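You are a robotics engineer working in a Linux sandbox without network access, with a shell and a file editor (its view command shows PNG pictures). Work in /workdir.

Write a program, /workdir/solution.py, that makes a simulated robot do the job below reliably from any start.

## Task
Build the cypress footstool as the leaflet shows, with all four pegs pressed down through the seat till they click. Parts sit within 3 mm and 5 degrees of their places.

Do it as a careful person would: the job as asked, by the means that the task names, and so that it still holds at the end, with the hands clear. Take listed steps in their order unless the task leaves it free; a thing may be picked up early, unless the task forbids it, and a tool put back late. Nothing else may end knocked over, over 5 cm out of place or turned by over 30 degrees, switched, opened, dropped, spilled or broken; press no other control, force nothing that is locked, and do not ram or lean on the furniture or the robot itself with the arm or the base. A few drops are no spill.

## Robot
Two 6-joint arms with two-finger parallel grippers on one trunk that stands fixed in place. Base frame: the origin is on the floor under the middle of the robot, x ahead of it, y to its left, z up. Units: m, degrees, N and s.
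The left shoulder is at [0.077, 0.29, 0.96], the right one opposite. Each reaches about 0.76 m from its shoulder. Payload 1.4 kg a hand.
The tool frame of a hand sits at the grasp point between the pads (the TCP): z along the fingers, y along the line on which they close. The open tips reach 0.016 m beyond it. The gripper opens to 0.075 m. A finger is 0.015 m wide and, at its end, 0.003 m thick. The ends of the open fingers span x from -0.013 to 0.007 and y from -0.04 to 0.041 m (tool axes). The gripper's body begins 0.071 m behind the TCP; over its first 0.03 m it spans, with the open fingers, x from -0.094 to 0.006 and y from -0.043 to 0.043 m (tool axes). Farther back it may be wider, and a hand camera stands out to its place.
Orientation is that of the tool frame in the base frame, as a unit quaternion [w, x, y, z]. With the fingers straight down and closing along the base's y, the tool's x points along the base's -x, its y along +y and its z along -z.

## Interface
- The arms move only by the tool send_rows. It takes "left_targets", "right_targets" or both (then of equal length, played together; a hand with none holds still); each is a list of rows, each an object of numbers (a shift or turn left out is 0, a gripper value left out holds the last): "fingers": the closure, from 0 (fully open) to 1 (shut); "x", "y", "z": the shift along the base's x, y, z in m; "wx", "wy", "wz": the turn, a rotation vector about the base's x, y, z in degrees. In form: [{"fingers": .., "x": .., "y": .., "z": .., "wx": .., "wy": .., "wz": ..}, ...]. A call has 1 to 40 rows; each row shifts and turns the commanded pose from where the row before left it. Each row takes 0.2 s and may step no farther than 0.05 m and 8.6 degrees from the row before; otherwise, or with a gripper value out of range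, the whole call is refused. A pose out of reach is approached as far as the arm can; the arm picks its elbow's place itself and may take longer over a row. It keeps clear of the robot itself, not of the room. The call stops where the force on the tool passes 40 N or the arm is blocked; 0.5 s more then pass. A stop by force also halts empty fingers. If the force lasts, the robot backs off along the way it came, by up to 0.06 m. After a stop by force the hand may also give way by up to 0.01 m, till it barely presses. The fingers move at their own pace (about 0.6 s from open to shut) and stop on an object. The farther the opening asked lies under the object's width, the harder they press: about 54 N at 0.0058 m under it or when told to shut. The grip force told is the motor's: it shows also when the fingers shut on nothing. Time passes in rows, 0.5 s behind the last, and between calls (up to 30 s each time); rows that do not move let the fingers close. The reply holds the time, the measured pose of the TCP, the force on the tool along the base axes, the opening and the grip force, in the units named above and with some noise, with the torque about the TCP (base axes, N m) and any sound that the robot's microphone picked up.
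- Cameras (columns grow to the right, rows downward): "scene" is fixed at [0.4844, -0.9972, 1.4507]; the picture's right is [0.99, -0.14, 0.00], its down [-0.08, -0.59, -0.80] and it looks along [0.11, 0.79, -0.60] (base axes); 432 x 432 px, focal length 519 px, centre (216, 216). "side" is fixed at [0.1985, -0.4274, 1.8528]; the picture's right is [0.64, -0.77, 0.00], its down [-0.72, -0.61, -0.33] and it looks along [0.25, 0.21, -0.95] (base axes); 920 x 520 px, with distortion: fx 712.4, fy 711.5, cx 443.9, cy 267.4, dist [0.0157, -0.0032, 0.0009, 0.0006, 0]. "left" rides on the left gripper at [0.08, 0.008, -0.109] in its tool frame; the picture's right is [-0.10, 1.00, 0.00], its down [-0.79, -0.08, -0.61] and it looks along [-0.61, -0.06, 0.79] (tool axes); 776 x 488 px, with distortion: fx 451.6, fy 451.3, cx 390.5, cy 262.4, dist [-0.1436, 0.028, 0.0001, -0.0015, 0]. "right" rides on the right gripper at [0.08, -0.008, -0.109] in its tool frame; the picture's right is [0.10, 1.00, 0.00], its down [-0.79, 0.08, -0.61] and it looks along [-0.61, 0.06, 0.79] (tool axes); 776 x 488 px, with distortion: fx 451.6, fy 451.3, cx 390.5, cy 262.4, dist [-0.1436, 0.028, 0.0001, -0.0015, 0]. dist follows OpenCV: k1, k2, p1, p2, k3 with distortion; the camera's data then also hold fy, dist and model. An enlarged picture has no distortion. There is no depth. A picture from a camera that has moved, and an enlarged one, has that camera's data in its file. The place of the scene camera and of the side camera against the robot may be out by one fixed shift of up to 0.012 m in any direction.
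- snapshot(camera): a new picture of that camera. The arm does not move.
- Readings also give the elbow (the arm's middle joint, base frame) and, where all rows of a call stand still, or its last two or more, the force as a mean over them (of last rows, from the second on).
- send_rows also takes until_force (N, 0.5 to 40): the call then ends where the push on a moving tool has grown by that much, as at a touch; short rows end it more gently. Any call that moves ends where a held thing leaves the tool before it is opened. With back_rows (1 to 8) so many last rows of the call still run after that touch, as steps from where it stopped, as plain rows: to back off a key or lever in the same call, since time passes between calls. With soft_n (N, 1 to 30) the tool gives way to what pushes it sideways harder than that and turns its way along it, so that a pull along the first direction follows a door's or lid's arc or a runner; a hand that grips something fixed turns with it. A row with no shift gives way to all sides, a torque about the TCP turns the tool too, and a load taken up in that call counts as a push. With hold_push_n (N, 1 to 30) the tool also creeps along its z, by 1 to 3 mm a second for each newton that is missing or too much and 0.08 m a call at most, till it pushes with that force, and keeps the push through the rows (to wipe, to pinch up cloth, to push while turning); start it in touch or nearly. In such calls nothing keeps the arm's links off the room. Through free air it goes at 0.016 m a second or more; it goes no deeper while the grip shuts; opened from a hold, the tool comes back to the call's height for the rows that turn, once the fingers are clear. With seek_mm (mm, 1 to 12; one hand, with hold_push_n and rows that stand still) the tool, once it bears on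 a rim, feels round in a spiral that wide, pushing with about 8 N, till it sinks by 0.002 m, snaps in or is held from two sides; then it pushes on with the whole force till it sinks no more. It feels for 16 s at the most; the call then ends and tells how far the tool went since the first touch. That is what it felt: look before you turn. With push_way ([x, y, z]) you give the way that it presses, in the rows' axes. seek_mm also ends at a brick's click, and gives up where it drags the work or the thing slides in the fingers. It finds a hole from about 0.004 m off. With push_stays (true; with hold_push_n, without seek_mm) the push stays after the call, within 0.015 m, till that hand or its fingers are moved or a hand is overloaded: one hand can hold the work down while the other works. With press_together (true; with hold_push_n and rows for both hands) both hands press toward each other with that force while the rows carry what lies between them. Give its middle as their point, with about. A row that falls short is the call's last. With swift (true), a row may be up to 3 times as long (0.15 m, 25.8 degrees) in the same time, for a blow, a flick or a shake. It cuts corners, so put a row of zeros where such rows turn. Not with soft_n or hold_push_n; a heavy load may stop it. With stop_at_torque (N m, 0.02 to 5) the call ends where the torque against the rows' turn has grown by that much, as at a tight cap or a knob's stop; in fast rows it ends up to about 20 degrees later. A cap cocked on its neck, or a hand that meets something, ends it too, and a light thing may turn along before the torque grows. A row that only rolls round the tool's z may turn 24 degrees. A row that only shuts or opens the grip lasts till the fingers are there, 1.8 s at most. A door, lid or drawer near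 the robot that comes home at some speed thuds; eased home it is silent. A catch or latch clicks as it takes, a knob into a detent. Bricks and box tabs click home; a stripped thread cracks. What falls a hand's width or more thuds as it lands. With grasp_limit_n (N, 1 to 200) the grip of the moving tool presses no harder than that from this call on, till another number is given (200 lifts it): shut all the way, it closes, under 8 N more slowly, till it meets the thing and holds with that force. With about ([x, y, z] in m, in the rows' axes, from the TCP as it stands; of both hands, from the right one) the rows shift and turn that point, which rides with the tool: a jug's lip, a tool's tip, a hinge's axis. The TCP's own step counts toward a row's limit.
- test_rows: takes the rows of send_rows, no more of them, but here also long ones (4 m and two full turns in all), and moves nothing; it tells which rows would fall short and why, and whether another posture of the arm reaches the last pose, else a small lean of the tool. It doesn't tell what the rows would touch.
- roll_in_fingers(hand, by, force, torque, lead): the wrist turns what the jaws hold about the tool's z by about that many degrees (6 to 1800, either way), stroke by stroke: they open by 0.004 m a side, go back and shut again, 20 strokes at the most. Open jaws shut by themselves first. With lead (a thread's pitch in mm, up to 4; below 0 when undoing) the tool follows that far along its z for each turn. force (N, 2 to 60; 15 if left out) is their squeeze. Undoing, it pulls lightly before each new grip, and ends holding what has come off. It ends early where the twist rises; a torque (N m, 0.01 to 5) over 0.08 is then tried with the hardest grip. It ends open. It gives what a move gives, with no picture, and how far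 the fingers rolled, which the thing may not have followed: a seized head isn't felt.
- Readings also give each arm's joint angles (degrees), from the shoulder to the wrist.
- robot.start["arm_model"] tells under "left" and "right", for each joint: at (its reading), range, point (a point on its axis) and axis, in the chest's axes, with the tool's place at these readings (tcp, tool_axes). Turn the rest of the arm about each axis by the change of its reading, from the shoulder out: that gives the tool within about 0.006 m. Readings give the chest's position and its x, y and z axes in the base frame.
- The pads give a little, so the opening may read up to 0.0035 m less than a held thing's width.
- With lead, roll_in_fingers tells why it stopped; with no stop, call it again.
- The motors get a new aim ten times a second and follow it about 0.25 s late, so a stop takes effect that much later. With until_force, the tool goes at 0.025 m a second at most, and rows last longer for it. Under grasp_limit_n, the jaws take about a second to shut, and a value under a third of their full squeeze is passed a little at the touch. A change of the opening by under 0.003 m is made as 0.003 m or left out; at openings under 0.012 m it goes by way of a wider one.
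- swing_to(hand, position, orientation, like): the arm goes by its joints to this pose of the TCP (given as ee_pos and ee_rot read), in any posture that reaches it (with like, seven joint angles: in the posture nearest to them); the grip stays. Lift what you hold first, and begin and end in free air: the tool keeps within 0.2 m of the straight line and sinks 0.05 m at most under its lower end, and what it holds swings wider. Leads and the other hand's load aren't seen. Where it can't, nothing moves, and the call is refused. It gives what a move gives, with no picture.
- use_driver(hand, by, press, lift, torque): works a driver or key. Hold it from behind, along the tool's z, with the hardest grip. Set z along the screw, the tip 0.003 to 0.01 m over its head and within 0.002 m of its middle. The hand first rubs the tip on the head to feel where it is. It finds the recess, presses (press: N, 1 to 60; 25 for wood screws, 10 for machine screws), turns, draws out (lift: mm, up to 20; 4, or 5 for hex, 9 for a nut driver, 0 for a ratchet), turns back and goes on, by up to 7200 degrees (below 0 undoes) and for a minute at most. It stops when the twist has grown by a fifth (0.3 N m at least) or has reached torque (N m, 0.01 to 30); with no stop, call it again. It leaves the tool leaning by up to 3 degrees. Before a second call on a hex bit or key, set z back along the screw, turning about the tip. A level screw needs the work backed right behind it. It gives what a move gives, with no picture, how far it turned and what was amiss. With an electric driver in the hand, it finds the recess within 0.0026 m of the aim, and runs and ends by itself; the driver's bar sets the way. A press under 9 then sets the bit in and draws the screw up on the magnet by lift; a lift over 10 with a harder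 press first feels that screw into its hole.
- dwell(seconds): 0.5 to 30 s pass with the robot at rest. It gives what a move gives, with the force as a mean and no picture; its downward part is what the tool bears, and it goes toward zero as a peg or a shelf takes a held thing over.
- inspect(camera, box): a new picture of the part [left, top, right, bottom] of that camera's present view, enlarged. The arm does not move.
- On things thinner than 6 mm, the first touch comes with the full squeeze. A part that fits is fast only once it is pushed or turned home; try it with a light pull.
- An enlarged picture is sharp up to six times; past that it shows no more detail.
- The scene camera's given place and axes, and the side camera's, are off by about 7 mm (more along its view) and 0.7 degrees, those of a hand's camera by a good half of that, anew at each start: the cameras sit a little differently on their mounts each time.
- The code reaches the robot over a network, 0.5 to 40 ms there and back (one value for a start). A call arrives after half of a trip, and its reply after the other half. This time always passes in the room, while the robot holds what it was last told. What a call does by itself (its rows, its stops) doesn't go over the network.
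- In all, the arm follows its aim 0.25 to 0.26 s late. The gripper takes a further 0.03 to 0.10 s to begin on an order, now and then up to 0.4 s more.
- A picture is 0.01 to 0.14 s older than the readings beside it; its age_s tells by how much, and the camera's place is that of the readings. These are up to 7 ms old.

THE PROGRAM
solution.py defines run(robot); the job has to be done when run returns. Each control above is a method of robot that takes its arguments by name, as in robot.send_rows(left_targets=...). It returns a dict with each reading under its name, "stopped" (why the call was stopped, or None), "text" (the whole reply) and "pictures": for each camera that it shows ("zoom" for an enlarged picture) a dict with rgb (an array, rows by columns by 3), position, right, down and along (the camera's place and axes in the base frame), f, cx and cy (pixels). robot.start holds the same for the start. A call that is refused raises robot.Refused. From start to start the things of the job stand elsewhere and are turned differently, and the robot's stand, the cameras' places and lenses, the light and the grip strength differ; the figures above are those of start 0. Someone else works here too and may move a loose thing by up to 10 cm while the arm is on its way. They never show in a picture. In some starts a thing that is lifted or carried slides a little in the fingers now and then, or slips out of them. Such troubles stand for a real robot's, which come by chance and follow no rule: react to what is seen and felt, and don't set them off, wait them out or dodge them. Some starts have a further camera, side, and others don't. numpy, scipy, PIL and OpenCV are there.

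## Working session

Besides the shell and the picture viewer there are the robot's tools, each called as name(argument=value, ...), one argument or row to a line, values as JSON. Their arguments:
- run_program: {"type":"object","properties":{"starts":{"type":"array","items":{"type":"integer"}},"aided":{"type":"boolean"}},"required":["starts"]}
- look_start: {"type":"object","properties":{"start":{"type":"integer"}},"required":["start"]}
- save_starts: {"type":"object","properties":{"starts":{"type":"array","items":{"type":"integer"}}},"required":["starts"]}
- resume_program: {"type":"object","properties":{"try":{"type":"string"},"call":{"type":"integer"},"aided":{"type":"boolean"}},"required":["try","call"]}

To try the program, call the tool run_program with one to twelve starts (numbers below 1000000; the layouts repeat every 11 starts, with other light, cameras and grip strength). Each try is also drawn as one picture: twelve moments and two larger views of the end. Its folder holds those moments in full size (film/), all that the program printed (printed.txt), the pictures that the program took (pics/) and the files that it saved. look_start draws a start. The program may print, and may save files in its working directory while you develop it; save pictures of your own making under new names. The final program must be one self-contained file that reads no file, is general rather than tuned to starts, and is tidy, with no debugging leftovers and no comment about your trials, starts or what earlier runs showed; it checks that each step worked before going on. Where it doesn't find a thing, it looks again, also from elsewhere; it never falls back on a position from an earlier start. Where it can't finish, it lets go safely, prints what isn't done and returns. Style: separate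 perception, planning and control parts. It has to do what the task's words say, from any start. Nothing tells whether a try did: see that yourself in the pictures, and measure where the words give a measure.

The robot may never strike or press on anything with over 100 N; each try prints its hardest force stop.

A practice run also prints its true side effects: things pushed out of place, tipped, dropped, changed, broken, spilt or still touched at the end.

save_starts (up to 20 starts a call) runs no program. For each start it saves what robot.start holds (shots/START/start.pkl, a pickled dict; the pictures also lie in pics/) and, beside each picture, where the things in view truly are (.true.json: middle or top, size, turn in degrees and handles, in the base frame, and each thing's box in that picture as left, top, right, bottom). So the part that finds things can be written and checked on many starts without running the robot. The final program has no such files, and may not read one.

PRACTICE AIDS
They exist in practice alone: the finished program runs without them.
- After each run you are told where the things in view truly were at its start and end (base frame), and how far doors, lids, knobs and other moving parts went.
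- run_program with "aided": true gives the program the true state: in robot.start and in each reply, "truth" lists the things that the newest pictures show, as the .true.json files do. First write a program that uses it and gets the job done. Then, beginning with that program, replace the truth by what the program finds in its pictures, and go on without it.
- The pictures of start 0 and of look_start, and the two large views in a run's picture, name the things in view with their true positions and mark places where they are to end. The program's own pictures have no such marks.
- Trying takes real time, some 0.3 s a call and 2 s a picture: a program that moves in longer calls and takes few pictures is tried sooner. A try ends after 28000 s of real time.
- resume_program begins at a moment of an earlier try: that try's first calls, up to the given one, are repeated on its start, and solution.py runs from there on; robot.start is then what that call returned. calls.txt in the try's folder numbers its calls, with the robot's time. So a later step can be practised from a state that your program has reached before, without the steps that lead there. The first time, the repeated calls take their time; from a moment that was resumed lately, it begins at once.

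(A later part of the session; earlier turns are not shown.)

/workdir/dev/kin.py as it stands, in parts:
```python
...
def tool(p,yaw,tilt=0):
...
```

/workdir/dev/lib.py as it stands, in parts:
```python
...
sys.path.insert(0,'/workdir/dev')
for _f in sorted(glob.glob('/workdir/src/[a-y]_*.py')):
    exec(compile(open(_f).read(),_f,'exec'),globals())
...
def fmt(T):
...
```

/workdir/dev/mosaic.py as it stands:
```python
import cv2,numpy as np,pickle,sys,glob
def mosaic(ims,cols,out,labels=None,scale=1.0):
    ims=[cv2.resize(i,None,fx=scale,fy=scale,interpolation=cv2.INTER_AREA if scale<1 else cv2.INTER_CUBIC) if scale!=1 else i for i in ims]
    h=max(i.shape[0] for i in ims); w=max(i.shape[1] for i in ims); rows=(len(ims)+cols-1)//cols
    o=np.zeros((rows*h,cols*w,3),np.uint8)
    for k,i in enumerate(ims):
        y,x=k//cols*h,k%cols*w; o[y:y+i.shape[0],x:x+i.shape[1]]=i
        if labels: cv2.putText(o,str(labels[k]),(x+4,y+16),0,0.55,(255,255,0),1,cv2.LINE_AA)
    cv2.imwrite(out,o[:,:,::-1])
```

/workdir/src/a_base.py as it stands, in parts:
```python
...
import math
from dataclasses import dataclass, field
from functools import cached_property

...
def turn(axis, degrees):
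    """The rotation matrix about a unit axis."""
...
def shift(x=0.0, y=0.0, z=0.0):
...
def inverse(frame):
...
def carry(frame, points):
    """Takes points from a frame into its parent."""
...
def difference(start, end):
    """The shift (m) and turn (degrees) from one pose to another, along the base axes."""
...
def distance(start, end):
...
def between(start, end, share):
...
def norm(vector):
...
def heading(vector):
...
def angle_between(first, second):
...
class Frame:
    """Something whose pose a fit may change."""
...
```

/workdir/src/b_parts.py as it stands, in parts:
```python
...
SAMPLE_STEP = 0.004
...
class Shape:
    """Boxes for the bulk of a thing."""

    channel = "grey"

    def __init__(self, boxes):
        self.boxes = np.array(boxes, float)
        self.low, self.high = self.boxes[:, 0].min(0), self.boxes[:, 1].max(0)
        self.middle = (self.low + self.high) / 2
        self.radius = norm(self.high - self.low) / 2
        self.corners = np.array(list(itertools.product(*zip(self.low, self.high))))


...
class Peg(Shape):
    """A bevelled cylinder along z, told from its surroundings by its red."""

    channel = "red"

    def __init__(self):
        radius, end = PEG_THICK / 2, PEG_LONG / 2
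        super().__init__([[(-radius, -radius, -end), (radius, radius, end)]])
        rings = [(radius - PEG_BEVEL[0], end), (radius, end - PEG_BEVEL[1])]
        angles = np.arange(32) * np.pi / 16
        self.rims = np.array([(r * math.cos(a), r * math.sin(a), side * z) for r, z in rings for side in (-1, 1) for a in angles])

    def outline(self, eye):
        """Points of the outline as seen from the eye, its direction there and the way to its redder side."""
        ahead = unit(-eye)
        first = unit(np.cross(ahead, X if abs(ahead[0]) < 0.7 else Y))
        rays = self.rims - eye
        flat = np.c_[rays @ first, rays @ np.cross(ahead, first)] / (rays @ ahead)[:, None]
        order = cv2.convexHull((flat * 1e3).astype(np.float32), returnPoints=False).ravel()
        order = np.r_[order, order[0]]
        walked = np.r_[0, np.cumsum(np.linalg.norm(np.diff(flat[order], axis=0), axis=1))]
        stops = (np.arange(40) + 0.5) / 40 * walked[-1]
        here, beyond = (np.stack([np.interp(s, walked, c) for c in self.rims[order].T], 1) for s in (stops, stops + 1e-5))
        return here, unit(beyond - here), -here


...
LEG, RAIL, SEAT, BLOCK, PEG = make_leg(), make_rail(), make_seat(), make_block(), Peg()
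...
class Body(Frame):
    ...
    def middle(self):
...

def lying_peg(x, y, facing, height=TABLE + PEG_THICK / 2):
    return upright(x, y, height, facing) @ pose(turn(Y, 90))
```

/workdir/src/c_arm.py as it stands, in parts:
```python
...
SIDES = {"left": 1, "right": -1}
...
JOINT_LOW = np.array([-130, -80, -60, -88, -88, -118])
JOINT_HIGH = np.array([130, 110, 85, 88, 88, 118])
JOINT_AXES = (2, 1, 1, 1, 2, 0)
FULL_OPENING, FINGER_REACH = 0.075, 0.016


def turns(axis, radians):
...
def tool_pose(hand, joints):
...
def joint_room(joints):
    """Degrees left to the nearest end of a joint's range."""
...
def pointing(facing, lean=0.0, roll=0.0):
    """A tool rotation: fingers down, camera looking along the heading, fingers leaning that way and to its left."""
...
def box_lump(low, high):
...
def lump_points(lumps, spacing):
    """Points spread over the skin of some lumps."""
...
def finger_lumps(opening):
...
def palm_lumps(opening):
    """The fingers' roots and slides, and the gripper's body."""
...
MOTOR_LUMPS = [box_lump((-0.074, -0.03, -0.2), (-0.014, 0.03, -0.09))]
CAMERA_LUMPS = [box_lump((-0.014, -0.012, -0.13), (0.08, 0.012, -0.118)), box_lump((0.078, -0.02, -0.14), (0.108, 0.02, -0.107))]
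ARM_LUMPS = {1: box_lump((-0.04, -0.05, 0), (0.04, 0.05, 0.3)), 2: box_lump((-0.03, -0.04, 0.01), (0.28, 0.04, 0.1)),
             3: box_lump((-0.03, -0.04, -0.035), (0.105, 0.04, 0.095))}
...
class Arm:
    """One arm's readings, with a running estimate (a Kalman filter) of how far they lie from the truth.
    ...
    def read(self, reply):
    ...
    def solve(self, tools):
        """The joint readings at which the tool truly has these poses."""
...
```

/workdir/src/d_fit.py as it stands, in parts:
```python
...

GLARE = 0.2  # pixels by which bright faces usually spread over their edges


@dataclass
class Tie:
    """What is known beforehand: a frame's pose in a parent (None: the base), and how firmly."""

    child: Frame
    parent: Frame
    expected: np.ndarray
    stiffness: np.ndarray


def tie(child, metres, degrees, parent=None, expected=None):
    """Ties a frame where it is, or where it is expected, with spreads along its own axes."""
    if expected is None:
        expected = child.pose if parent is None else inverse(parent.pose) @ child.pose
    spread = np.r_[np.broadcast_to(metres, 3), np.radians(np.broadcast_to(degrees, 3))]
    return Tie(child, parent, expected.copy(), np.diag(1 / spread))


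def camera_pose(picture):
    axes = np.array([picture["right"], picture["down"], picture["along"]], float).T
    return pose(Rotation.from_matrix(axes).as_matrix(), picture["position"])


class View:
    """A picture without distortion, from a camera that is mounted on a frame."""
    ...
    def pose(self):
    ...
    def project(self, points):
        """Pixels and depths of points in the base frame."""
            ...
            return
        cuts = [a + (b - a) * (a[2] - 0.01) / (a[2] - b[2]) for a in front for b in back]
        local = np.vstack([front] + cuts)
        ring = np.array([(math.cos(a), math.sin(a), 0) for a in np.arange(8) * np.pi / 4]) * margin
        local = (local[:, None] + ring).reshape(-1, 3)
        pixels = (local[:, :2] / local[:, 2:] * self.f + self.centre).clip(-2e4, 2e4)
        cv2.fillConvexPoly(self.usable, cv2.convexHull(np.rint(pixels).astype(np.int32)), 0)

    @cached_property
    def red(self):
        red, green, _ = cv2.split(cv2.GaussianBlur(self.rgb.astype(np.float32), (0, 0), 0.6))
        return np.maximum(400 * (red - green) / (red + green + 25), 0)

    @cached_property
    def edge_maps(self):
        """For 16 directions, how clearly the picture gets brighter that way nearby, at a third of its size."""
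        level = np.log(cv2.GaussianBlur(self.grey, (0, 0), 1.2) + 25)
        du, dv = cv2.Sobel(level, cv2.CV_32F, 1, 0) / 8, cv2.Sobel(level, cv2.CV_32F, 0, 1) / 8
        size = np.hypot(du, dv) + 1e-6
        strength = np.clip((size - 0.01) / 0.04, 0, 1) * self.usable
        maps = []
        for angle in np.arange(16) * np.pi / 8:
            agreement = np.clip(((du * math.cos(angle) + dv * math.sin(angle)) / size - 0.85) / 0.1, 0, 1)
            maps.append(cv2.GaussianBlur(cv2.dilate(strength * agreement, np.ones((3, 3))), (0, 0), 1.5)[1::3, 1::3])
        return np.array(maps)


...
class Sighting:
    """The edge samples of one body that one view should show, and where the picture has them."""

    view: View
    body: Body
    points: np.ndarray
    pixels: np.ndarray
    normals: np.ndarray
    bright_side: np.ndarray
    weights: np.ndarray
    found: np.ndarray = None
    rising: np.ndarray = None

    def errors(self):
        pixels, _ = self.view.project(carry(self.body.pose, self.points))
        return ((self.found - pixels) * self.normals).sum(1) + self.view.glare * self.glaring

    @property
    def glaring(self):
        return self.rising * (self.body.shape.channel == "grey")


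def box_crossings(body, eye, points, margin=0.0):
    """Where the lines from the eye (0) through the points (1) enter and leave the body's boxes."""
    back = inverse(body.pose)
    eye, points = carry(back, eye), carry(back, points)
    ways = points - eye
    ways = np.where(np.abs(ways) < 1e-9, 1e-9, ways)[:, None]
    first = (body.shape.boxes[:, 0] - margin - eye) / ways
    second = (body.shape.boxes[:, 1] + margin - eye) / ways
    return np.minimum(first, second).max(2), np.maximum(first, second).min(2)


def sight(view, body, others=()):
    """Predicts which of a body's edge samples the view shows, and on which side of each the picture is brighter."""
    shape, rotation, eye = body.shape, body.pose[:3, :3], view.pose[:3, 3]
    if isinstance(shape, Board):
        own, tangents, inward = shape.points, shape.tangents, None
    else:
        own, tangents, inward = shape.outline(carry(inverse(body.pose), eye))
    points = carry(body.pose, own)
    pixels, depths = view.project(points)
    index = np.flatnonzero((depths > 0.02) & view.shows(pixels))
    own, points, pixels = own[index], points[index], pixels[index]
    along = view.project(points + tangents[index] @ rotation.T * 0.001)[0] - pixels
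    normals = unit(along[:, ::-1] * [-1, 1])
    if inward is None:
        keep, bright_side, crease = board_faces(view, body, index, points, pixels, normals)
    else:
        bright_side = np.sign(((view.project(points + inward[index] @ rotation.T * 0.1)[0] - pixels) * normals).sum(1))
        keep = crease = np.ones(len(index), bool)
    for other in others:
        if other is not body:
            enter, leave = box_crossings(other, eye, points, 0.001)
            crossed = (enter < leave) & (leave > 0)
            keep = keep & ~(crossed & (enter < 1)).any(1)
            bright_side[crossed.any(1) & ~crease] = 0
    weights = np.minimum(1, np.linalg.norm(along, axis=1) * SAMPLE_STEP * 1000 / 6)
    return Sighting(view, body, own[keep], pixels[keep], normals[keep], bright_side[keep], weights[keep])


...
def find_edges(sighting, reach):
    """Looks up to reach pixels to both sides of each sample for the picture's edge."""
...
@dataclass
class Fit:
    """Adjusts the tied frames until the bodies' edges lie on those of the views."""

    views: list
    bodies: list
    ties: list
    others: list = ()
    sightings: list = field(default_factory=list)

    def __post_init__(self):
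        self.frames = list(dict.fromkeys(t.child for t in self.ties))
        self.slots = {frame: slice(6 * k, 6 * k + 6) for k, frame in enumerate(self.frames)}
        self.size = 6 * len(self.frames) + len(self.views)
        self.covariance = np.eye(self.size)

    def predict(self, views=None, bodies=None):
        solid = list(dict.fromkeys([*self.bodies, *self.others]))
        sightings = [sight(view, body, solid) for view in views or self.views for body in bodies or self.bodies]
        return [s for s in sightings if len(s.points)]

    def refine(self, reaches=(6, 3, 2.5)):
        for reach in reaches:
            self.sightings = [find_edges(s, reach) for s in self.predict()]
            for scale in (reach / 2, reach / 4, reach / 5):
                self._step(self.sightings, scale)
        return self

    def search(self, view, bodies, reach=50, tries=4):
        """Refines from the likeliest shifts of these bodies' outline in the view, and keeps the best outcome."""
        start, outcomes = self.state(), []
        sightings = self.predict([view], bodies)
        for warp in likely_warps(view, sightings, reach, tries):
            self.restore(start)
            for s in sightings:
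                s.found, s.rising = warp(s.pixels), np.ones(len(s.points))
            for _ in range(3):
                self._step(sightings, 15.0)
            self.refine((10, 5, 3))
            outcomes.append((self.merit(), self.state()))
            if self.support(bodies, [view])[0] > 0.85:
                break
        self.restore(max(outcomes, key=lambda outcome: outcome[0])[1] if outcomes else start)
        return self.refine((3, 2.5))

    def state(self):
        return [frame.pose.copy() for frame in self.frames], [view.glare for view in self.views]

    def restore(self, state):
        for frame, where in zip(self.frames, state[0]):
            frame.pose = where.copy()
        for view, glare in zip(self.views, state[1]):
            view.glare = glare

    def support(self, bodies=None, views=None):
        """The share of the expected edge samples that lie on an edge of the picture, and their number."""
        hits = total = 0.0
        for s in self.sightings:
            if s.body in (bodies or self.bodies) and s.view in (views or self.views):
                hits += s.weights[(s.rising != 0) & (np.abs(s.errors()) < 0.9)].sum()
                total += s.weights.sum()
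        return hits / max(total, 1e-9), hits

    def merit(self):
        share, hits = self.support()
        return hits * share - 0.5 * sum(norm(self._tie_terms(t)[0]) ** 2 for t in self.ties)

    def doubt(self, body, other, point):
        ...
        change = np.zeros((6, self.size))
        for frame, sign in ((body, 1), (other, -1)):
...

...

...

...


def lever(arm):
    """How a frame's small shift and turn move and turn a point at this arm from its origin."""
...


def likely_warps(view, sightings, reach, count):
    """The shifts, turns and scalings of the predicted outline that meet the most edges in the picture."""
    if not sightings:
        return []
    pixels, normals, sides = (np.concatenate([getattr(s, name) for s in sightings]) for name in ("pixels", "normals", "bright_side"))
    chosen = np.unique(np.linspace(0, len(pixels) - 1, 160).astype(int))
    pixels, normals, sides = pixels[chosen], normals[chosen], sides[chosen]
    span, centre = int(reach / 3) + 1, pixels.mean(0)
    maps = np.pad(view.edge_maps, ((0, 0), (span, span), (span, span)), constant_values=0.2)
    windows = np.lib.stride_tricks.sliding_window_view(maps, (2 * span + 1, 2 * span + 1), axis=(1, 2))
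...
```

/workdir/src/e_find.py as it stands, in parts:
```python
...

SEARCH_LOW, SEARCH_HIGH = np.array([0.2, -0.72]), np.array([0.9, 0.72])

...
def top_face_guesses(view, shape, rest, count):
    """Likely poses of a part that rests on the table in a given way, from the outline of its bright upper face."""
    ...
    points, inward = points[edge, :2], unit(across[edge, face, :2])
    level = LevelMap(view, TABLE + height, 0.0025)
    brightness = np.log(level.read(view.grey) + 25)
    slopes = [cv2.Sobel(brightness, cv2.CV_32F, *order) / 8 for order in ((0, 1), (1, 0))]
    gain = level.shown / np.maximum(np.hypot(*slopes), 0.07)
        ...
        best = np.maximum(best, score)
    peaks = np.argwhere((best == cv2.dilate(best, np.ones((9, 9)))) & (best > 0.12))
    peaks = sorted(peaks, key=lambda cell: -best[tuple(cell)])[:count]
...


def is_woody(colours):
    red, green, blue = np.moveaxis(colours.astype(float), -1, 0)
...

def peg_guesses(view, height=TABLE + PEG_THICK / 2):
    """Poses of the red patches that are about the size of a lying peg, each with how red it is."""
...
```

```bash
cd /workdir && python - <<'EOF'
d=open('src/d_fit.py').read()
a=d.index('@dataclass\nclass Tie'); b=d.index('def camera_pose')
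d=d[:a]+'''@dataclass
class Tie:
    """What is known beforehand: a frame's pose in a parent (None: the base), and its covariance along the base axes."""

    child: Frame
    expected: np.ndarray
    doubt: np.ndarray
    parent: Frame = None

    @cached_property
    def stiffness(self):
        return np.linalg.cholesky(np.linalg.inv(self.doubt)).T


def spread(metres, degrees, axes=np.eye(4)):
    """A covariance of shift and turn, from the spreads along the axes of a pose."""
    scaled = np.kron(np.eye(2), axes[:3, :3]) * np.r_[np.broadcast_to(metres, 3), np.radians(np.broadcast_to(degrees, 3))]
    return scaled @ scaled.T


'''+d[b:]
a=d.index('    found: np.ndarray = None'); b=d.index('def box_crossings')
d=d[:a]+'''    coarseness: float  # pixels within which an edge counts as met
    found: np.ndarray = None
    rising: np.ndarray = None
    scale: float = 1.0

    def errors(self):
        pixels, _ = self.view.project(carry(self.body.pose, self.points))
        return ((self.found - pixels) * self.normals).sum(1) + self.view.glare * self.glaring

    def hits(self):
        return self.weights[(self.rising != 0) & (np.abs(self.errors()) < self.coarseness)].sum()

    @property
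    def glaring(self):
        return self.rising * (self.body.shape.channel == "grey")


'''+d[b:]
d=d.replace('''    own, points, pixels = own[index], points[index], pixels[index]
''','''    if len(index) < FEWEST_SAMPLES:
        return None
    own, points, pixels = own[index], points[index], pixels[index]
''')
d=d.replace('''    weights = np.minimum(1, np.linalg.norm(along, axis=1) * SAMPLE_STEP * 1000 / 6)
    return Sighting(view, body, own[keep], pixels[keep], normals[keep], bright_side[keep], weights[keep])
''','''    if keep.sum() < FEWEST_SAMPLES:
        return None
    weights = np.minimum(1, np.linalg.norm(along, axis=1) * SAMPLE_STEP * 1000 / 6)
    coarseness = max(0.9, shape.fidelity * view.f / np.median(depths[index]))
    return Sighting(view, body, own[keep], pixels[keep], normals[keep], bright_side[keep], weights[keep], coarseness)
''')
d=d.replace('''    for other in others:
        if other is not body:
            enter''','''    for other in others:
        if other is not body and may_overlap(eye, body, other):
            enter''')
d=d.replace('''def sight(view, body, others=()):''','''def may_overlap(eye, *pair):
    ways = [body.middle - eye for body in pair]
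    sizes = [math.degrees(math.asin(min(1.0, body.shape.radius / norm(way)))) for body, way in zip(pair, ways)]
    return angle_between(*ways) < sum(sizes)


def sight(view, body, others=()):''')
d=d.replace("GLARE = 0.2  # pixels by which bright faces usually spread over their edges\n","GLARE = 0.2  # pixels by which bright faces usually spread over their edges\nFEWEST_SAMPLES = 4\n")
a=d.index('@dataclass\nclass Fit'); b=d.index('def lever')
d=d[:a]+'''class Fit:
    """Adjusts the tied frames until the bodies' edges lie on those of the views."""

    def __init__(self, views, ties, solids=()):
        self.views, self.ties, self.solids = views, ties, solids
        self.slots = {bond.child: slice(6 * k, 6 * k + 6) for k, bond in enumerate(ties)}
        self.size = 6 * len(ties) + len(views)
        self.sightings = {}
        self.step()

    def predict(self, views, bodies):
        sightings = [sight(view, body, self.solids) for view in views for body in bodies]
        return [s for s in sightings if s is not None]

    def chosen(self, views=None, bodies=None):
        return [s for s in self.sightings.values() if s.view in (views or self.views) and (bodies is None or s.body in bodies)]

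    def drop(self, views, bodies):
        for s in self.chosen(views, bodies):
            del self.sightings[s.view, s.body]

    def refine(self, views, bodies, reaches):
        for reach in reaches:
            self.drop(views, bodies)
            fresh = [find_edges(s, reach * max(1.0, s.coarseness / 1.2)) for s in self.predict(views, bodies)]
            self.sightings.update({(s.view, s.body): s for s in fresh})
            for share in (0.5, 0.25, 0.2):
                for s in fresh:
                    s.scale = max(reach * share, 0.6 * s.coarseness)
                self.step()
        return self

    def align(self, view, bodies, tries=4):
        """Brings these bodies' outline onto the view's edges, searching as far as it may be off."""
        self.drop([view], bodies)
        self.step()
        sightings = self.predict([view], bodies)
        if not sightings:
            return
        slopes = np.vstack([self._edge_slopes(s) for s in sightings])
        reach = min(80.0, 3 * math.sqrt(np.percentile((slopes @ self.covariance * slopes).sum(1), 90)))
        if reach < 4:
            self.refine([view], bodies, (5, 3))
            return
        start, outcomes = self.state(), []
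        for warp in likely_warps(view, sightings, reach + 6, tries) or [np.copy]:
            self.restore(start)
            for s in sightings:
                s.found, s.rising, s.scale = warp(s.pixels), np.ones(len(s.points)), 15.0
                self.sightings[view, s.body] = s
            self.step()
            self.step()
            self.refine([view], bodies, (10, 5, 3) if reach > 12 else (5, 3))
            outcomes.append((self.merit(), self.state()))
            if self.support([view], bodies)[0] > 0.8:
                break
        self.restore(max(outcomes, key=lambda outcome: outcome[0])[1])

    def state(self):
        return [frame.pose for frame in self.slots], [view.glare for view in self.views], dict(self.sightings), self.covariance

    def restore(self, state):
        poses, glares, sightings, self.covariance = state
        self.sightings = dict(sightings)
        for frame, where in zip(self.slots, poses):
            frame.pose = where
        for view, glare in zip(self.views, glares):
            view.glare = glare

    def support(self, views=None, bodies=None):
        """The share of the expected edge samples that lie on an edge of the picture, and the number expected."""
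        sightings = self.chosen(views, bodies)
        expected = sum(s.weights.sum() for s in sightings)
        return sum(s.hits() for s in sightings) / max(expected, 1e-9), expected

    def merit(self):
        share, expected = self.support()
        return expected * share ** 2 - 0.5 * sum(norm(self._tie_terms(bond)[0]) ** 2 for bond in self.ties)

    def doubt(self, frame):
        return self.covariance[self.slots[frame], self.slots[frame]]

    def _tie_terms(self, bond):
        wanted = bond.expected if bond.parent is None else bond.parent.pose @ bond.expected
        step, spin = difference(wanted, bond.child.pose)
        slopes = np.zeros((6, self.size))
        slopes[:, self.slots[bond.child]] = bond.stiffness
        if bond.parent in self.slots:
            slopes[:, self.slots[bond.parent]] = -bond.stiffness @ lever(wanted[:3, 3] - bond.parent.pose[:3, 3])
        return -bond.stiffness @ np.r_[step, np.radians(spin)], slopes

    def _edge_slopes(self, s):
        view, eye = s.view, s.view.pose
        points = carry(s.body.pose, s.points)
        local = carry(inverse(eye), points)
        depth = np.maximum(local[:, 2:], 0.01)
        way = np.c_[s.normals, -(s.normals * local[:, :2] / depth).sum(1)] @ eye[:3, :3].T * view.f / depth
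        slopes = np.zeros((len(points), self.size))
        for frame, sign in ((s.body, 1), (view.frame, -1)):
            if frame in self.slots:
                slopes[:, self.slots[frame]] += sign * np.c_[way, np.cross(points - frame.pose[:3, 3], way)]
        return slopes

    def _edge_terms(self, s):
        slopes, errors = self._edge_slopes(s), s.errors()
        slopes[:, 6 * len(self.ties) + self.views.index(s.view)] = -s.glaring
        trust = np.sqrt(s.weights * np.abs(s.rising)) / (1 + (errors / (1.5 * s.scale)) ** 2) / max(s.scale, 0.7)
        return errors * trust, slopes * trust[:, None]

    def step(self):
        terms = [self._tie_terms(bond) for bond in self.ties] + [self._edge_terms(s) for s in self.sightings.values()]
        glares = np.eye(self.size)[6 * len(self.ties):] / 0.12
        terms.append((np.array([(GLARE - view.glare) / 0.12 for view in self.views]), glares))
        errors, slopes = np.concatenate([term[0] for term in terms]), np.vstack([term[1] for term in terms])
        self.covariance = np.linalg.inv(slopes.T @ slopes)
        change = self.covariance @ (slopes.T @ errors)
        for frame, slot in self.slots.items():
            step, spin = change[slot][:3], change[slot][3:]
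            frame.pose = pose(cv2.Rodrigues(spin)[0] @ frame.pose[:3, :3], frame.pose[:3, 3] + step)
        for view, more in zip(self.views, change[6 * len(self.ties):]):
            view.glare += more


'''+d[b:]
d=d.replace('''    if not sightings:
        return []
    pixels, normals, sides''','''    pixels, normals, sides''')
# edge maps per channel
d=d.replace('''    @cached_property
    def edge_maps(self):
        """For 16 directions, how clearly the picture gets brighter that way nearby, at a third of its size."""
        level = np.log(cv2.GaussianBlur(self.grey, (0, 0), 1.2) + 25)
''','''    @cached_property
    def grey_edges(self):
        return self._edge_maps(self.grey + 25)

    @cached_property
    def red_edges(self):
        return self._edge_maps(cv2.GaussianBlur(self.red, (0, 0), 1.2) + 30)

    def _edge_maps(self, image):
        """For 16 directions, how clearly the image rises that way nearby, at a third of its size."""
        level = np.log(cv2.GaussianBlur(image, (0, 0), 1.2))
''')
a=d.index('    pixels, normals, sides = (np.concatenate'); b=d.index('    chosen = np.unique')
d=d[:a]+'''    sightings = [s for s in sightings if s.body.shape.channel == "grey"] or sightings
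    pixels, normals, sides = (np.concatenate([getattr(s, name) for s in sightings]) for name in ("pixels", "normals", "bright_side"))
'''+d[b:]
d=d.replace("maps = np.pad(view.edge_maps, ","maps = getattr(view, sightings[0].body.shape.channel + \"_edges\")\n    maps = np.pad(maps, ")
open('src/d_fit.py','w').write(d)

s=open('src/b_parts.py').read()
s=s.replace('''    channel = "grey"

''','''    channel = "grey"
    fidelity = 0.0003  # how closely its outline in a picture follows the model

''').replace('''    channel = "red"
''','''    channel = "red"
    fidelity = 0.0005
''')
open('src/b_parts.py','w').write(s)

e=open('src/e_find.py').read()
a=e.index('    slopes = [cv2.Sobel(brightness'); b=e.index('    peaks = np.argwhere')
e=e[:a]+'''    slope = cv2.Sobel(brightness, cv2.CV_32F, 0, 1) / 8 + 1j * cv2.Sobel(brightness, cv2.CV_32F, 1, 0) / 8
    slope *= level.shown / np.maximum(np.abs(slope), 0.07)
    slope = cv2.GaussianBlur(slope.real.copy(), (0, 0), 1.0) + 1j * cv2.GaussianBlur(slope.imag.copy(), (0, 0), 1.0)
    size = [fft.next_fast_len(count + int(shape.radius / level.cell)) for count in slope.shape]
    spectrum = fft.fft2(slope.astype(np.complex64), size)
    best, best_yaw = np.full(slope.shape, -1.0), np.zeros(slope.shape)
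    for yaw in range(0, 180 if abs(rest[2, 2]) > 0.9 else 360, 3):
        matrix = turn(Z, yaw)[:2, :2]
        stencil = np.zeros(size, np.complex64)
        np.add.at(stencil, tuple(np.rint(points @ matrix.T / level.cell).astype(int).T), inward @ matrix.T @ [1, 1j] / len(points))
        score = fft.ifft2(spectrum * fft.fft2(stencil).conj()).real[:slope.shape[0], :slope.shape[1]]
        best_yaw[score > best] = yaw
        best = np.maximum(best, score)
'''+e[b:]
a=e.index('def is_woody'); b=e.index('def peg_guesses')
e=e[:a]+e[b:]
e=e[:e.index('def lying_peg')]
e=e.replace("np.array([0.2, -0.72]), np.array([0.9, 0.72])","np.array([0.2, -0.66]), np.array([0.86, 0.66])").replace("TABLE + height, 0.0025","TABLE + height, 0.003")
open('src/e_find.py','w').write(e)

c=open('src/c_arm.py').read()
open('src/c_arm.py','w').write(c)
EOF
cat > src/h_control.py <<'EOF'
# ======================================================================================
# Control, first part: moving an arm.
# ======================================================================================

ROWS_PER_CALL = 40


class Mishap(Exception):
    """A step did not go as planned; the job looks round and plans again."""


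def eased(poses, longest, widest):
    """Poses along a finely given path, one a row, setting off and arriving gently."""
    efforts = [max(step / longest, spin / widest) for step, spin in itertools.starmap(distance, zip(poses, poses[1:]))]
    done = np.r_[0, np.cumsum(efforts)]
    speeds = np.ones(math.ceil(done[-1]) + 2)
    speeds[[0, -1]] = 0.35
    speeds[[1, -2]] = 0.75
    places = np.interp(np.cumsum(speeds) / speeds.sum() * done[-1], done, np.arange(len(poses)))
    return [between(poses[k], poses[k + 1], place - k) for place, k in zip(places, np.minimum(places.astype(int), len(poses) - 2))]


class Mover:
    """Turns true poses of a tool into rows, and keeps the arm's readings up to date."""

    def __init__(self, robot):
        self.robot = robot

    def send(self, arm, readings, opening=None, **options):
        """Plays tool poses, given as they will be read."""
        rows = [dict(zip(("x", "y", "z", "wx", "wy", "wz"), np.concatenate(difference(*pair)).tolist()))
                for pair in zip([arm.reading, *readings], readings)]
        if opening is not None:
            rows[0]["fingers"] = float(np.clip(1 - opening / FULL_OPENING, 0, 1))
        for first in range(0, len(rows), ROWS_PER_CALL):
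            try:
                reply = self.robot.send_rows(**{arm.hand + "_targets": rows[first:first + ROWS_PER_CALL]}, **options)
            except self.robot.Refused as refusal:
                raise Mishap(f"a move was refused: {refusal}") from refusal
            arm.read(reply)
            if reply["stopped"]:
                break
        return reply

    def set_opening(self, arm, opening, **options):
        return self.send(arm, [arm.reading], opening, **options)

    def follow(self, arm, corners, opening=None):
        """Goes through these joint readings in free air."""
        joints = np.vstack([np.linspace(*pair, 25) for pair in zip([arm.joints, *corners], corners)])
        readings = eased(tool_pose(arm.hand, joints), *((0.045, 8.0) if arm.load is None else (0.03, 6.5)))
        reply = self.send(arm, readings, opening)
        if reply["stopped"] or distance(arm.reading, readings[-1])[0] > 0.02:
            raise Mishap(f"the {arm.hand} arm did not arrive: {reply['stopped']}")

    def reading_for(self, arm, tool):
        joints = arm.solve(tool)
        if joint_room(joints) < -5:
            raise Mishap(f"the {arm.hand} arm cannot reach its aim")
        return tool_pose(arm.hand, joints)

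    def slide(self, arm, tool, step=0.015, opening=None, **options):
        """Goes straight to a true pose; gives the reply."""
        goal = self.reading_for(arm, tool)
        length, angle = distance(arm.reading, goal)
        count = math.ceil(max(length / step, angle / 5, 1))
        return self.send(arm, [between(arm.reading, goal, (k + 1) / count) for k in range(count)], opening, **options)

    def settle(self, arm, tool, within, point=(0, 0, 0), step=0.015):
        """Goes straight through free air, and corrects till a point of the tool is read this near to its aim."""
        for _ in range(5):
            reply = self.slide(arm, tool, step)
            if reply["stopped"]:
                raise Mishap(f"the {arm.hand} arm was stopped: {reply['stopped']}")
            if norm(carry(arm.tool.pose, point) - carry(tool, point)) < within:
                break


EOF
cat > dev/build.py <<'EOF'
"""python dev/build.py [debug-file ...]: concatenates src into solution.py"""
import glob,sys
text=''.join(open(f).read().rstrip()+'\n\n\n' for f in sorted(glob.glob('/workdir/src/[a-z]_*.py')))
for f in sys.argv[1:]: text+=(open(f).read().rstrip() if f.endswith('.py') else f)+'\n\n\n'
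open('/workdir/solution.py','w').write(text.rstrip()+'\n'); print(len(text.splitlines()),'lines')
EOF
cat > /tmp/t.py <<'EOF'
import sys; sys.path.insert(0,'/workdir/dev')
from lib import *
S=pickle.load(open('/workdir/shots/0/start.pkl','rb'))
p=S['pictures']['side']; v=View(p,Frame(camera_pose(p)))
for sh in (LEG,SEAT,RAIL,BLOCK):
    t0=time.time(); g=top_face_guesses(v,sh,np.eye(4),3); print(time.time()-t0,[fmt(x) for x in g])
EOF
python /tmp/t.py
```

```text
0.46697163581848145 ['(0.5090 -0.1740 0.7400 yaw 81.0 tilt 0.0)', '(0.4400 -0.4620 0.7400 yaw 129.0 tilt 0.0)', '(0.5120 -0.3090 0.7400 yaw 63.0 tilt 0.0)']
0.5224483013153076 ['(0.5150 0.0120 0.7400 yaw 96.0 tilt 0.0)', '(0.5120 0.0360 0.7400 yaw 96.0 tilt 0.0)', '(0.5090 0.0540 0.7400 yaw 96.0 tilt 0.0)']
0.537808895111084 ['(0.5090 -0.2790 0.7400 yaw 150.0 tilt 0.0)', '(0.7580 -0.5250 0.7400 yaw 105.0 tilt 0.0)', '(0.4430 -0.0090 0.7400 yaw 96.0 tilt 0.0)']
0.42131471633911133 ['(0.3770 -0.0150 0.7400 yaw 90.0 tilt 0.0)', '(0.3770 0.0300 0.7400 yaw 90.0 tilt 0.0)', '(0.3770 -0.0600 0.7400 yaw 90.0 tilt 0.0)']
```

```bash
cd /workdir && cat > src/g1_space.py <<'EOF'
# ======================================================================================
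# Planning, first part: room to move, ways through it, and grips.
# ======================================================================================

AMPLE = 0.03  # clearances are not told apart beyond this
LEAST_ROOM, EASY_ROOM = 4.0, 16.0  # degrees to the end of a joint's range
TRUNK = Shape([[(-0.2, -0.16, 0.5), (0.11, 0.16, 1.3)]]), np.eye(4)


def clearances(points, obstacles):
    """How far each point is from the nearest of some (shape, pose) pairs."""
    gaps = np.full(points.shape[:-1], 2 * AMPLE)
    for shape, where in obstacles:
        corners = carry(where, shape.corners)
        near = points[..., 2] < corners[:, 2].max() + 2 * AMPLE
        for k in (1, 0):
            near &= np.abs(points[..., k] - corners[:, k].mean()) < np.ptp(corners[:, k]) / 2 + 2 * AMPLE
        if near.any():
            local = carry(inverse(where), points[near])[:, None]
            outside = np.maximum(np.maximum(shape.boxes[:, 0] - local, local - shape.boxes[:, 1]), 0)
            gaps[near] = np.minimum(gaps[near], np.sqrt((outside ** 2).sum(2).min(1)))
    return gaps


@cache
def hand_skin(opening):
    """Points on a hand, in the tool frame, and the room that each needs."""
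    groups = [(lump_points(finger_lumps(opening), 0.008), 0.003), (lump_points(palm_lumps(opening), 0.016), 0.007),
              (lump_points(CAMERA_LUMPS + MOTOR_LUMPS, 0.02), 0.008)]
    return np.vstack([points for points, _ in groups]), np.concatenate([np.full(len(points), room) for points, room in groups])


@cache
def outer_skin(shape):
    return lump_points([box_lump(shape.low, shape.high)], 0.014)


ARM_SKINS = {link: lump_points([ARM_LUMPS[link]], 0.05) for link in (2, 3)}
HAND_BLOCK = Shape([[(-0.096, -0.06, -0.2), (0.01, 0.06, FINGER_REACH)], [(0.0, -0.02, -0.14), (0.108, 0.02, -0.107)]])
ARM_BLOCKS = {link: Shape([[corners[0, 0, 0], corners[1, 1, 1]]]) for link, corners in ARM_LUMPS.items()}


def arm_obstacles(arm, joints=None):
    links = arm.links(joints)
    return [(HAND_BLOCK, links[-1])] + [(block, links[link]) for link, block in ARM_BLOCKS.items()]


def spread_over(frames, points):
    """The same points carried by each of several poses."""
    return points @ np.swapaxes(frames[..., :3, :3], -1, -2) + frames[..., None, :3, 3]


def hand_clearance(tools, opening, obstacles):
    """The least clearance of a hand at these poses. The fingers may touch the table."""
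    skin, room = hand_skin(opening)
    points = spread_over(np.asarray(tools), skin)
    above = np.where(room > 0.005, points[..., 2] - TABLE - room, np.where(points[..., 2] < TABLE - 0.001, -1, AMPLE))
    return min(np.minimum(clearances(points, obstacles) - room, above).min(), AMPLE)


def reach_costs(arm, tools):
    """Nothing for poses that the arm reaches with ease, infinite for those that it does not reach."""
    room = joint_room(arm.solve(tools))
    return np.where(room < LEAST_ROOM, np.inf, 0.5 * np.clip(1 - room / EASY_ROOM, 0, 1))


def find_way(arm, goal, obstacles, opening):
    """Corners of a way through the joints' space on which the arm and its load keep clear; None if there is none."""
    skin, room = hand_skin(round(opening, 3))
    if arm.load is not None:
        load = carry(arm.in_hand, outer_skin(arm.load.shape))
        skin, room = np.vstack([skin, load]), np.r_[room, np.full(len(load), 0.002)]
    obstacles = [*obstacles, TRUNK]

    def clearance(joints):
        links = arm.links(joints)
        points = spread_over(links[-1], skin)
        gaps = (np.minimum(clearances(points, obstacles), points[..., 2] - TABLE) - room).min(-1)
        points = np.concatenate([spread_over(links[link], points) for link, points in ARM_SKINS.items()], -2)
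        return np.minimum(gaps, clearances(points, obstacles[:-1]).min(-1) - 0.01)

    ends = np.array([arm.joints, goal])
    end_gaps, end_places = clearance(ends), tool_pose(arm.hand, ends)[:, :3, 3]

    def is_clear(joints, wanted):
        from_ends = np.linalg.norm(tool_pose(arm.hand, joints)[:, None, :3, 3] - end_places, axis=2)
        return clearance(joints) >= np.minimum((end_gaps - 0.002 + 0.15 * from_ends).min(1), wanted)

    def passable(first, second, wanted):
        joints = np.linspace(first, second, int(np.abs(second - first).max() / 2) + 3)
        return is_clear(joints[2::5], wanted).all() and is_clear(joints, wanted).all()

    chance = np.random.default_rng(0)
    scatter = chance.normal(size=(400, 6)) * [14, 18, 18, 18, 8, 20] * chance.uniform(0.2, 1.6, (400, 1)) - [0, 12, 0, 0, 0, 0]
    corners = (ends[0] + chance.uniform(0, 1, (400, 1)) * (ends[1] - ends[0]) + scatter).clip(JOINT_LOW + 6, JOINT_HIGH - 6)
    tools = tool_pose(arm.hand, corners)
    corners = corners[(tools[:, 2, 2] < -0.5) & (tools[:, 0, 3] > 0.2) & (np.abs(tools[:, 1, 3]) < 0.56)]
    lengths = np.linalg.norm((corners[:, None] - ends) * [1, 1, 1, 0.7, 0.7, 0.5], axis=2).sum(1)
    corners = corners[lengths.argsort()]
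    for wanted in (0.025, 0.014):
        if passable(*ends, wanted):
            return [goal]
        leaving, arriving = [], []
        for corner in corners[is_clear(corners, wanted)][:120]:
            leaves, arrives = passable(ends[0], corner, wanted), passable(corner, goal, wanted)
            if leaves and arrives:
                return [corner, goal]
            leaving += [corner] * leaves
            arriving += [corner] * arrives
        for first, second in itertools.product(leaving[:8], arriving[:8]):
            if passable(first, second, wanted):
                return [first, second, goal]
    return None


def camera_aimed(place, target, above_axis=8.0):
    """The tool pose at a place from which its camera has a target a little above the picture's middle."""
    facing = heading(np.subtract(target, place))
    tool = pose(pointing(facing), place)
    for _ in range(3):
        tool = pose(pointing(facing, angle_between(target - carry(tool, HAND_CAMERA), -Z) + above_axis - CAMERA_LEAN), place)
    return tool


def choose_lookout(arm, target, sight_lines, busy=()):
    """Joint readings at which an idle arm looks at a target, and leaves these lines of sight and these places free."""
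    places = [(x, SIDES[arm.hand] * y, z) for x, y in ((0.23, 0.3), (0.25, 0.38), (0.27, 0.47), (0.21, 0.46), (0.18, 0.51))
              for z in (1.0, 1.06, 1.12)]
    tools = [camera_aimed(place, target) for place in places]
    tools += [pose(turn(Z, SIDES[arm.hand] * 20) @ tool[:3, :3], tool[:3, 3]) for tool in tools]
    lines = np.array([np.linspace(*line, 40) for line in sight_lines])
    options = []
    for k, joints in enumerate(arm.solve(tools)):
        if joint_room(joints) >= LEAST_ROOM:
            obstacles = arm_obstacles(arm, joints)
            blocked = (clearances(lines, obstacles).min(1) < 0.015).mean()
            crowding = max([0.0] + [0.3 - norm(tools[k][:3, 3] - place) for place in busy])
            options.append((blocked + 8 * crowding + 0.1 * (k >= len(places)) + np.abs(joints - arm.joints).sum() / 1500, joints))
    return min(options, key=lambda option: option[0])[1]


@dataclass
class Grip:
    tool: np.ndarray  # in the part's frame
    width: float
    opening: float
    back_off: float  # along the fingers, till they are well clear of the part
    cost: float

    def hover(self, where):
        return where @ self.tool @ shift(z=-self.back_off)


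def pinches(shape, tip, up, closing, width, opening, depth, leans, cost=0.0):
    """Grips from above with the fingers' lowest corner at tip, this deep under the part's top, camera on either side."""
    grips = []
    for side, lean in itertools.product((1, -1), leans):
        rotation = np.c_[np.cross(side * closing, -up), side * closing, -up] @ turn(Y, -lean)
        place = tip + up * 0.007 * abs(math.sin(math.radians(lean))) - rotation[:, 2] * FINGER_REACH
        awkward = max(lean - 15, -lean, 0) / 70
        grip = Grip(pose(rotation, place), width, opening, (depth + 0.022) / math.cos(math.radians(lean)), cost + awkward)
        skin, room = hand_skin(opening)
        if (clearances(carry(grip.tool, skin), [(shape, np.eye(4))]) >= room).all():
            grips.append(grip)
    return grips


def make_grips():
    leans = (-12, 0, 12, 22, 32, 40)
    leg = pinches(LEG, Z * (LEG_HIGH - 0.046), Z, X, LEG_THICK, 0.055, 0.046, leans)
    for y in (-0.04, 0.04):
        leg += pinches(LEG, Y * y + Z * (LEG_HIGH - 0.034), Z, X, LEG_THICK, 0.055, 0.034, leans, 0.35)
    rail = []
    for x in (0, -0.025, 0.025, -0.05, 0.05):
        rail += pinches(RAIL, X * x + Z * (RAIL_HIGH - 0.026), Z, Y, RAIL_THICK, 0.05, 0.026, leans, 6 * abs(x))
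    seat = []
    for x in (0, -0.012, 0.012, -0.024, 0.024):
        seat += pinches(SEAT, X * x + Z * 0.004, Z, Y, 2 * SLOT_INNER, 0.055, 0.018, leans, 10 * abs(x))
    bottom = X * (PEG_THICK / 2 - 0.0003)
    peg = []
    for opening, cost in ((0.032, 0.0), (0.022, 0.2)):
        peg += pinches(PEG, bottom, -X, Y, PEG_THICK, opening, PEG_THICK, (0, 15, 28), cost)
        for end in (-1, 1):
            slanted = pinches(PEG, bottom + Z * end * 0.008, -X, Y, PEG_THICK, opening, PEG_THICK, (45,), cost - 0.4)
            peg += [grip for grip in slanted if grip.tool[2, 2] * end < 0]
    peg += pinches(PEG, bottom, -X, Z, PEG_LONG, 0.058, PEG_THICK, (0, 15, 28, 38), 0.4)
    return {LEG: leg, RAIL: rail, SEAT: seat, PEG: peg}


GRIPS = make_grips()
EOF
python - <<'EOF'
s=open('/workdir/src/a_base.py').read().replace("from functools import cached_property","from functools import cache, cached_property").replace("from dataclasses import dataclass, field","from dataclasses import dataclass")
open('/workdir/src/a_base.py','w').write(s)
s=open('/workdir/src/c_arm.py').read().replace("FULL_OPENING, FINGER_REACH = 0.075, 0.016\n","FULL_OPENING, FINGER_REACH = 0.075, 0.016\nHAND_CAMERA, CAMERA_LEAN = (0.08, 0, -0.109), 37.6\n")
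open('/workdir/src/c_arm.py','w').write(s)
for f in ('dev/lib.py','dev/build.py'):
    s=open('/workdir/'+f).read().replace("[a-y]_*.py","[a-y]*.py").replace("[a-z]_*.py","[a-z]*.py"); open('/workdir/'+f,'w').write(s)
EOF
cat > /tmp/t.py <<'EOF'
import sys; sys.path.insert(0,'/workdir/dev')
from lib import *
for sh,g in GRIPS.items():
    print(NAMES[sh],len(g))
    for x in g:
        up=Z if sh is not PEG else -X
        if x.tool[:3,1].sum()>0: print('   ',(x.tool[:3,3]*1000).round(),round(math.degrees(math.asin(-x.tool[:3,0]@up))),round(x.cost,2),end=';')
    print()
print(len(hand_skin(0.05)[0]),len(outer_skin(SEAT)),len(outer_skin(LEG)))
S=pickle.load(open('/workdir/shots/0/start.pkl','rb'))
for h in SIDES:
    a=Arm(h,S); t0=time.time()
    lines=[(S['pictures'][c]['position'],(x,y,0.76)) for c in('side','scene') for x in(0.35,0.5,0.65) for y in (-0.4,-0.2,0,0.2,0.4)]
    q=choose_lookout(a,np.array([0.45,SIDES[h]*0.2,0.74]),lines); print(q,fmt(tool_pose(h,q)),time.time()-t0)
    t0=time.time(); print(find_way(a,q,[],0.075),time.time()-t0)
EOF
python /tmp/t.py
```

```text
leg 36
    [  0.  -3. 103.] -12 0.17;    [  0.   0. 102.] 0 0.0;    [  0.   3. 103.] 12 0.0;    [  0.   6. 103.] 22 0.1;    [  0.   8. 103.] 32 0.24;    [  0.  10. 103.] 40 0.36;    [  0. -43. 115.] -12 0.52;    [  0. -40. 114.] 0 0.35;    [  0. -37. 115.] 12 0.35;    [  0. -34. 115.] 22 0.45;    [  0. -32. 115.] 32 0.59;    [  0. -30. 115.] 40 0.71;    [  0.  37. 115.] -12 0.52;    [  0.  40. 114.] 0 0.35;    [  0.  43. 115.] 12 0.35;    [  0.  46. 115.] 22 0.45;    [  0.  48. 115.] 32 0.59;    [  0.  50. 115.] 40 0.71;
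rail 58
    [ 3.  0. 36.] -12 0.17;    [ 0.  0. 34.] 0 0.0;    [-3.  0. 36.] 12 0.0;    [-6.  0. 36.] 22 0.1;    [-8.  0. 36.] 32 0.24;    [-10.   0.  35.] 40 0.36;    [-22.   0.  36.] -12 0.32;    [-25.   0.  34.] 0 0.15;    [-28.   0.  36.] 12 0.15;    [-31.   0.  36.] 22 0.25;    [-33.   0.  36.] 32 0.39;    [-35.   0.  35.] 40 0.51;    [28.  0. 36.] -12 0.32;    [25.  0. 34.] 0 0.15;    [22.  0. 36.] 12 0.15;    [19.  0. 36.] 22 0.25;    [17.  0. 36.] 32 0.39;    [15.  0. 35.] 40 0.51;    [-47.   0.  36.] -12 0.47;    [-50.   0.  34.] 0 0.3;    [-53.   0.  36.] 12 0.3;    [-56.   0.  36.] 22 0.4;    [-58.   0.  36.] 32 0.54;    [-60.   0.  35.] 40 0.66;    [53.  0. 36.] -12 0.47;    [50.  0. 34.] 0 0.3;    [47.  0. 36.] 12 0.3;    [44.  0. 36.] 22 0.4;    [42.  0. 36.] 32 0.54;
seat 50
    [ 3.  0. 21.] -12 0.17;    [ 0.  0. 20.] 0 0.0;    [-3.  0. 21.] 12 0.0;    [-6.  0. 21.] 22 0.1;    [-8.  0. 21.] 32 0.24;    [-10.   0.  21.] 40 0.36;    [-9.  0. 21.] -12 0.29;    [-12.   0.  20.] 0 0.12;    [-15.   0.  21.] 12 0.12;    [-18.   0.  21.] 22 0.22;    [-20.   0.  21.] 32 0.36;    [-22.   0.  21.] 40 0.48;    [12.  0. 20.] 0 0.12;    [ 9.  0. 21.] 12 0.12;    [ 6.  0. 21.] 22 0.22;    [ 4.  0. 21.] 32 0.36;    [ 2.  0. 21.] 40 0.48;    [-21.   0.  21.] -12 0.41;    [-24.   0.  20.] 0 0.24;    [-27.   0.  21.] 12 0.24;    [-30.   0.  21.] 22 0.34;    [21.  0. 21.] 12 0.24;    [18.  0. 21.] 22 0.34;    [16.  0. 21.] 32 0.48;    [14.  0. 21.] 40 0.6;
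peg 24
    [-10.   0.   0.] 0 0.0;    [-12.   0.  -4.] 15 0.0;    [-12.   0.  -8.] 28 0.19;    [-11.   0. -19.] 45 0.03;    [-10.   0.   0.] 0 0.2;    [-12.   0.  -4.] 15 0.2;    [-12.   0.  -8.] 28 0.39;    [-11.   0. -19.] 45 0.23;    [-10.   0.   0.] 0 0.4;    [-12.   4.   0.] 15 0.4;    [-12.   8.   0.] 28 0.59;    [-11.  10.   0.] 38 0.73;
1060 514 282
[  0.2941 -26.4818  29.3966  72.9347  -6.4268  23.9396] (0.2300 0.3000 1.0000 yaw 155.6 tilt 164.5) 0.01084446907043457
[array([  0.2941, -26.4818,  29.3966,  72.9347,  -6.4268,  23.9396])] 0.009685277938842773
[-25.6272 -17.106   23.4025  76.466   17.0076 -66.5309] (0.2500 -0.3800 1.0000 yaw -138.0 tilt 161.6) 0.011275529861450195
[array([-25.6272, -17.106 ,  23.4025,  76.466 ,  17.0076, -66.5309])] 0.0037581920623779297
```

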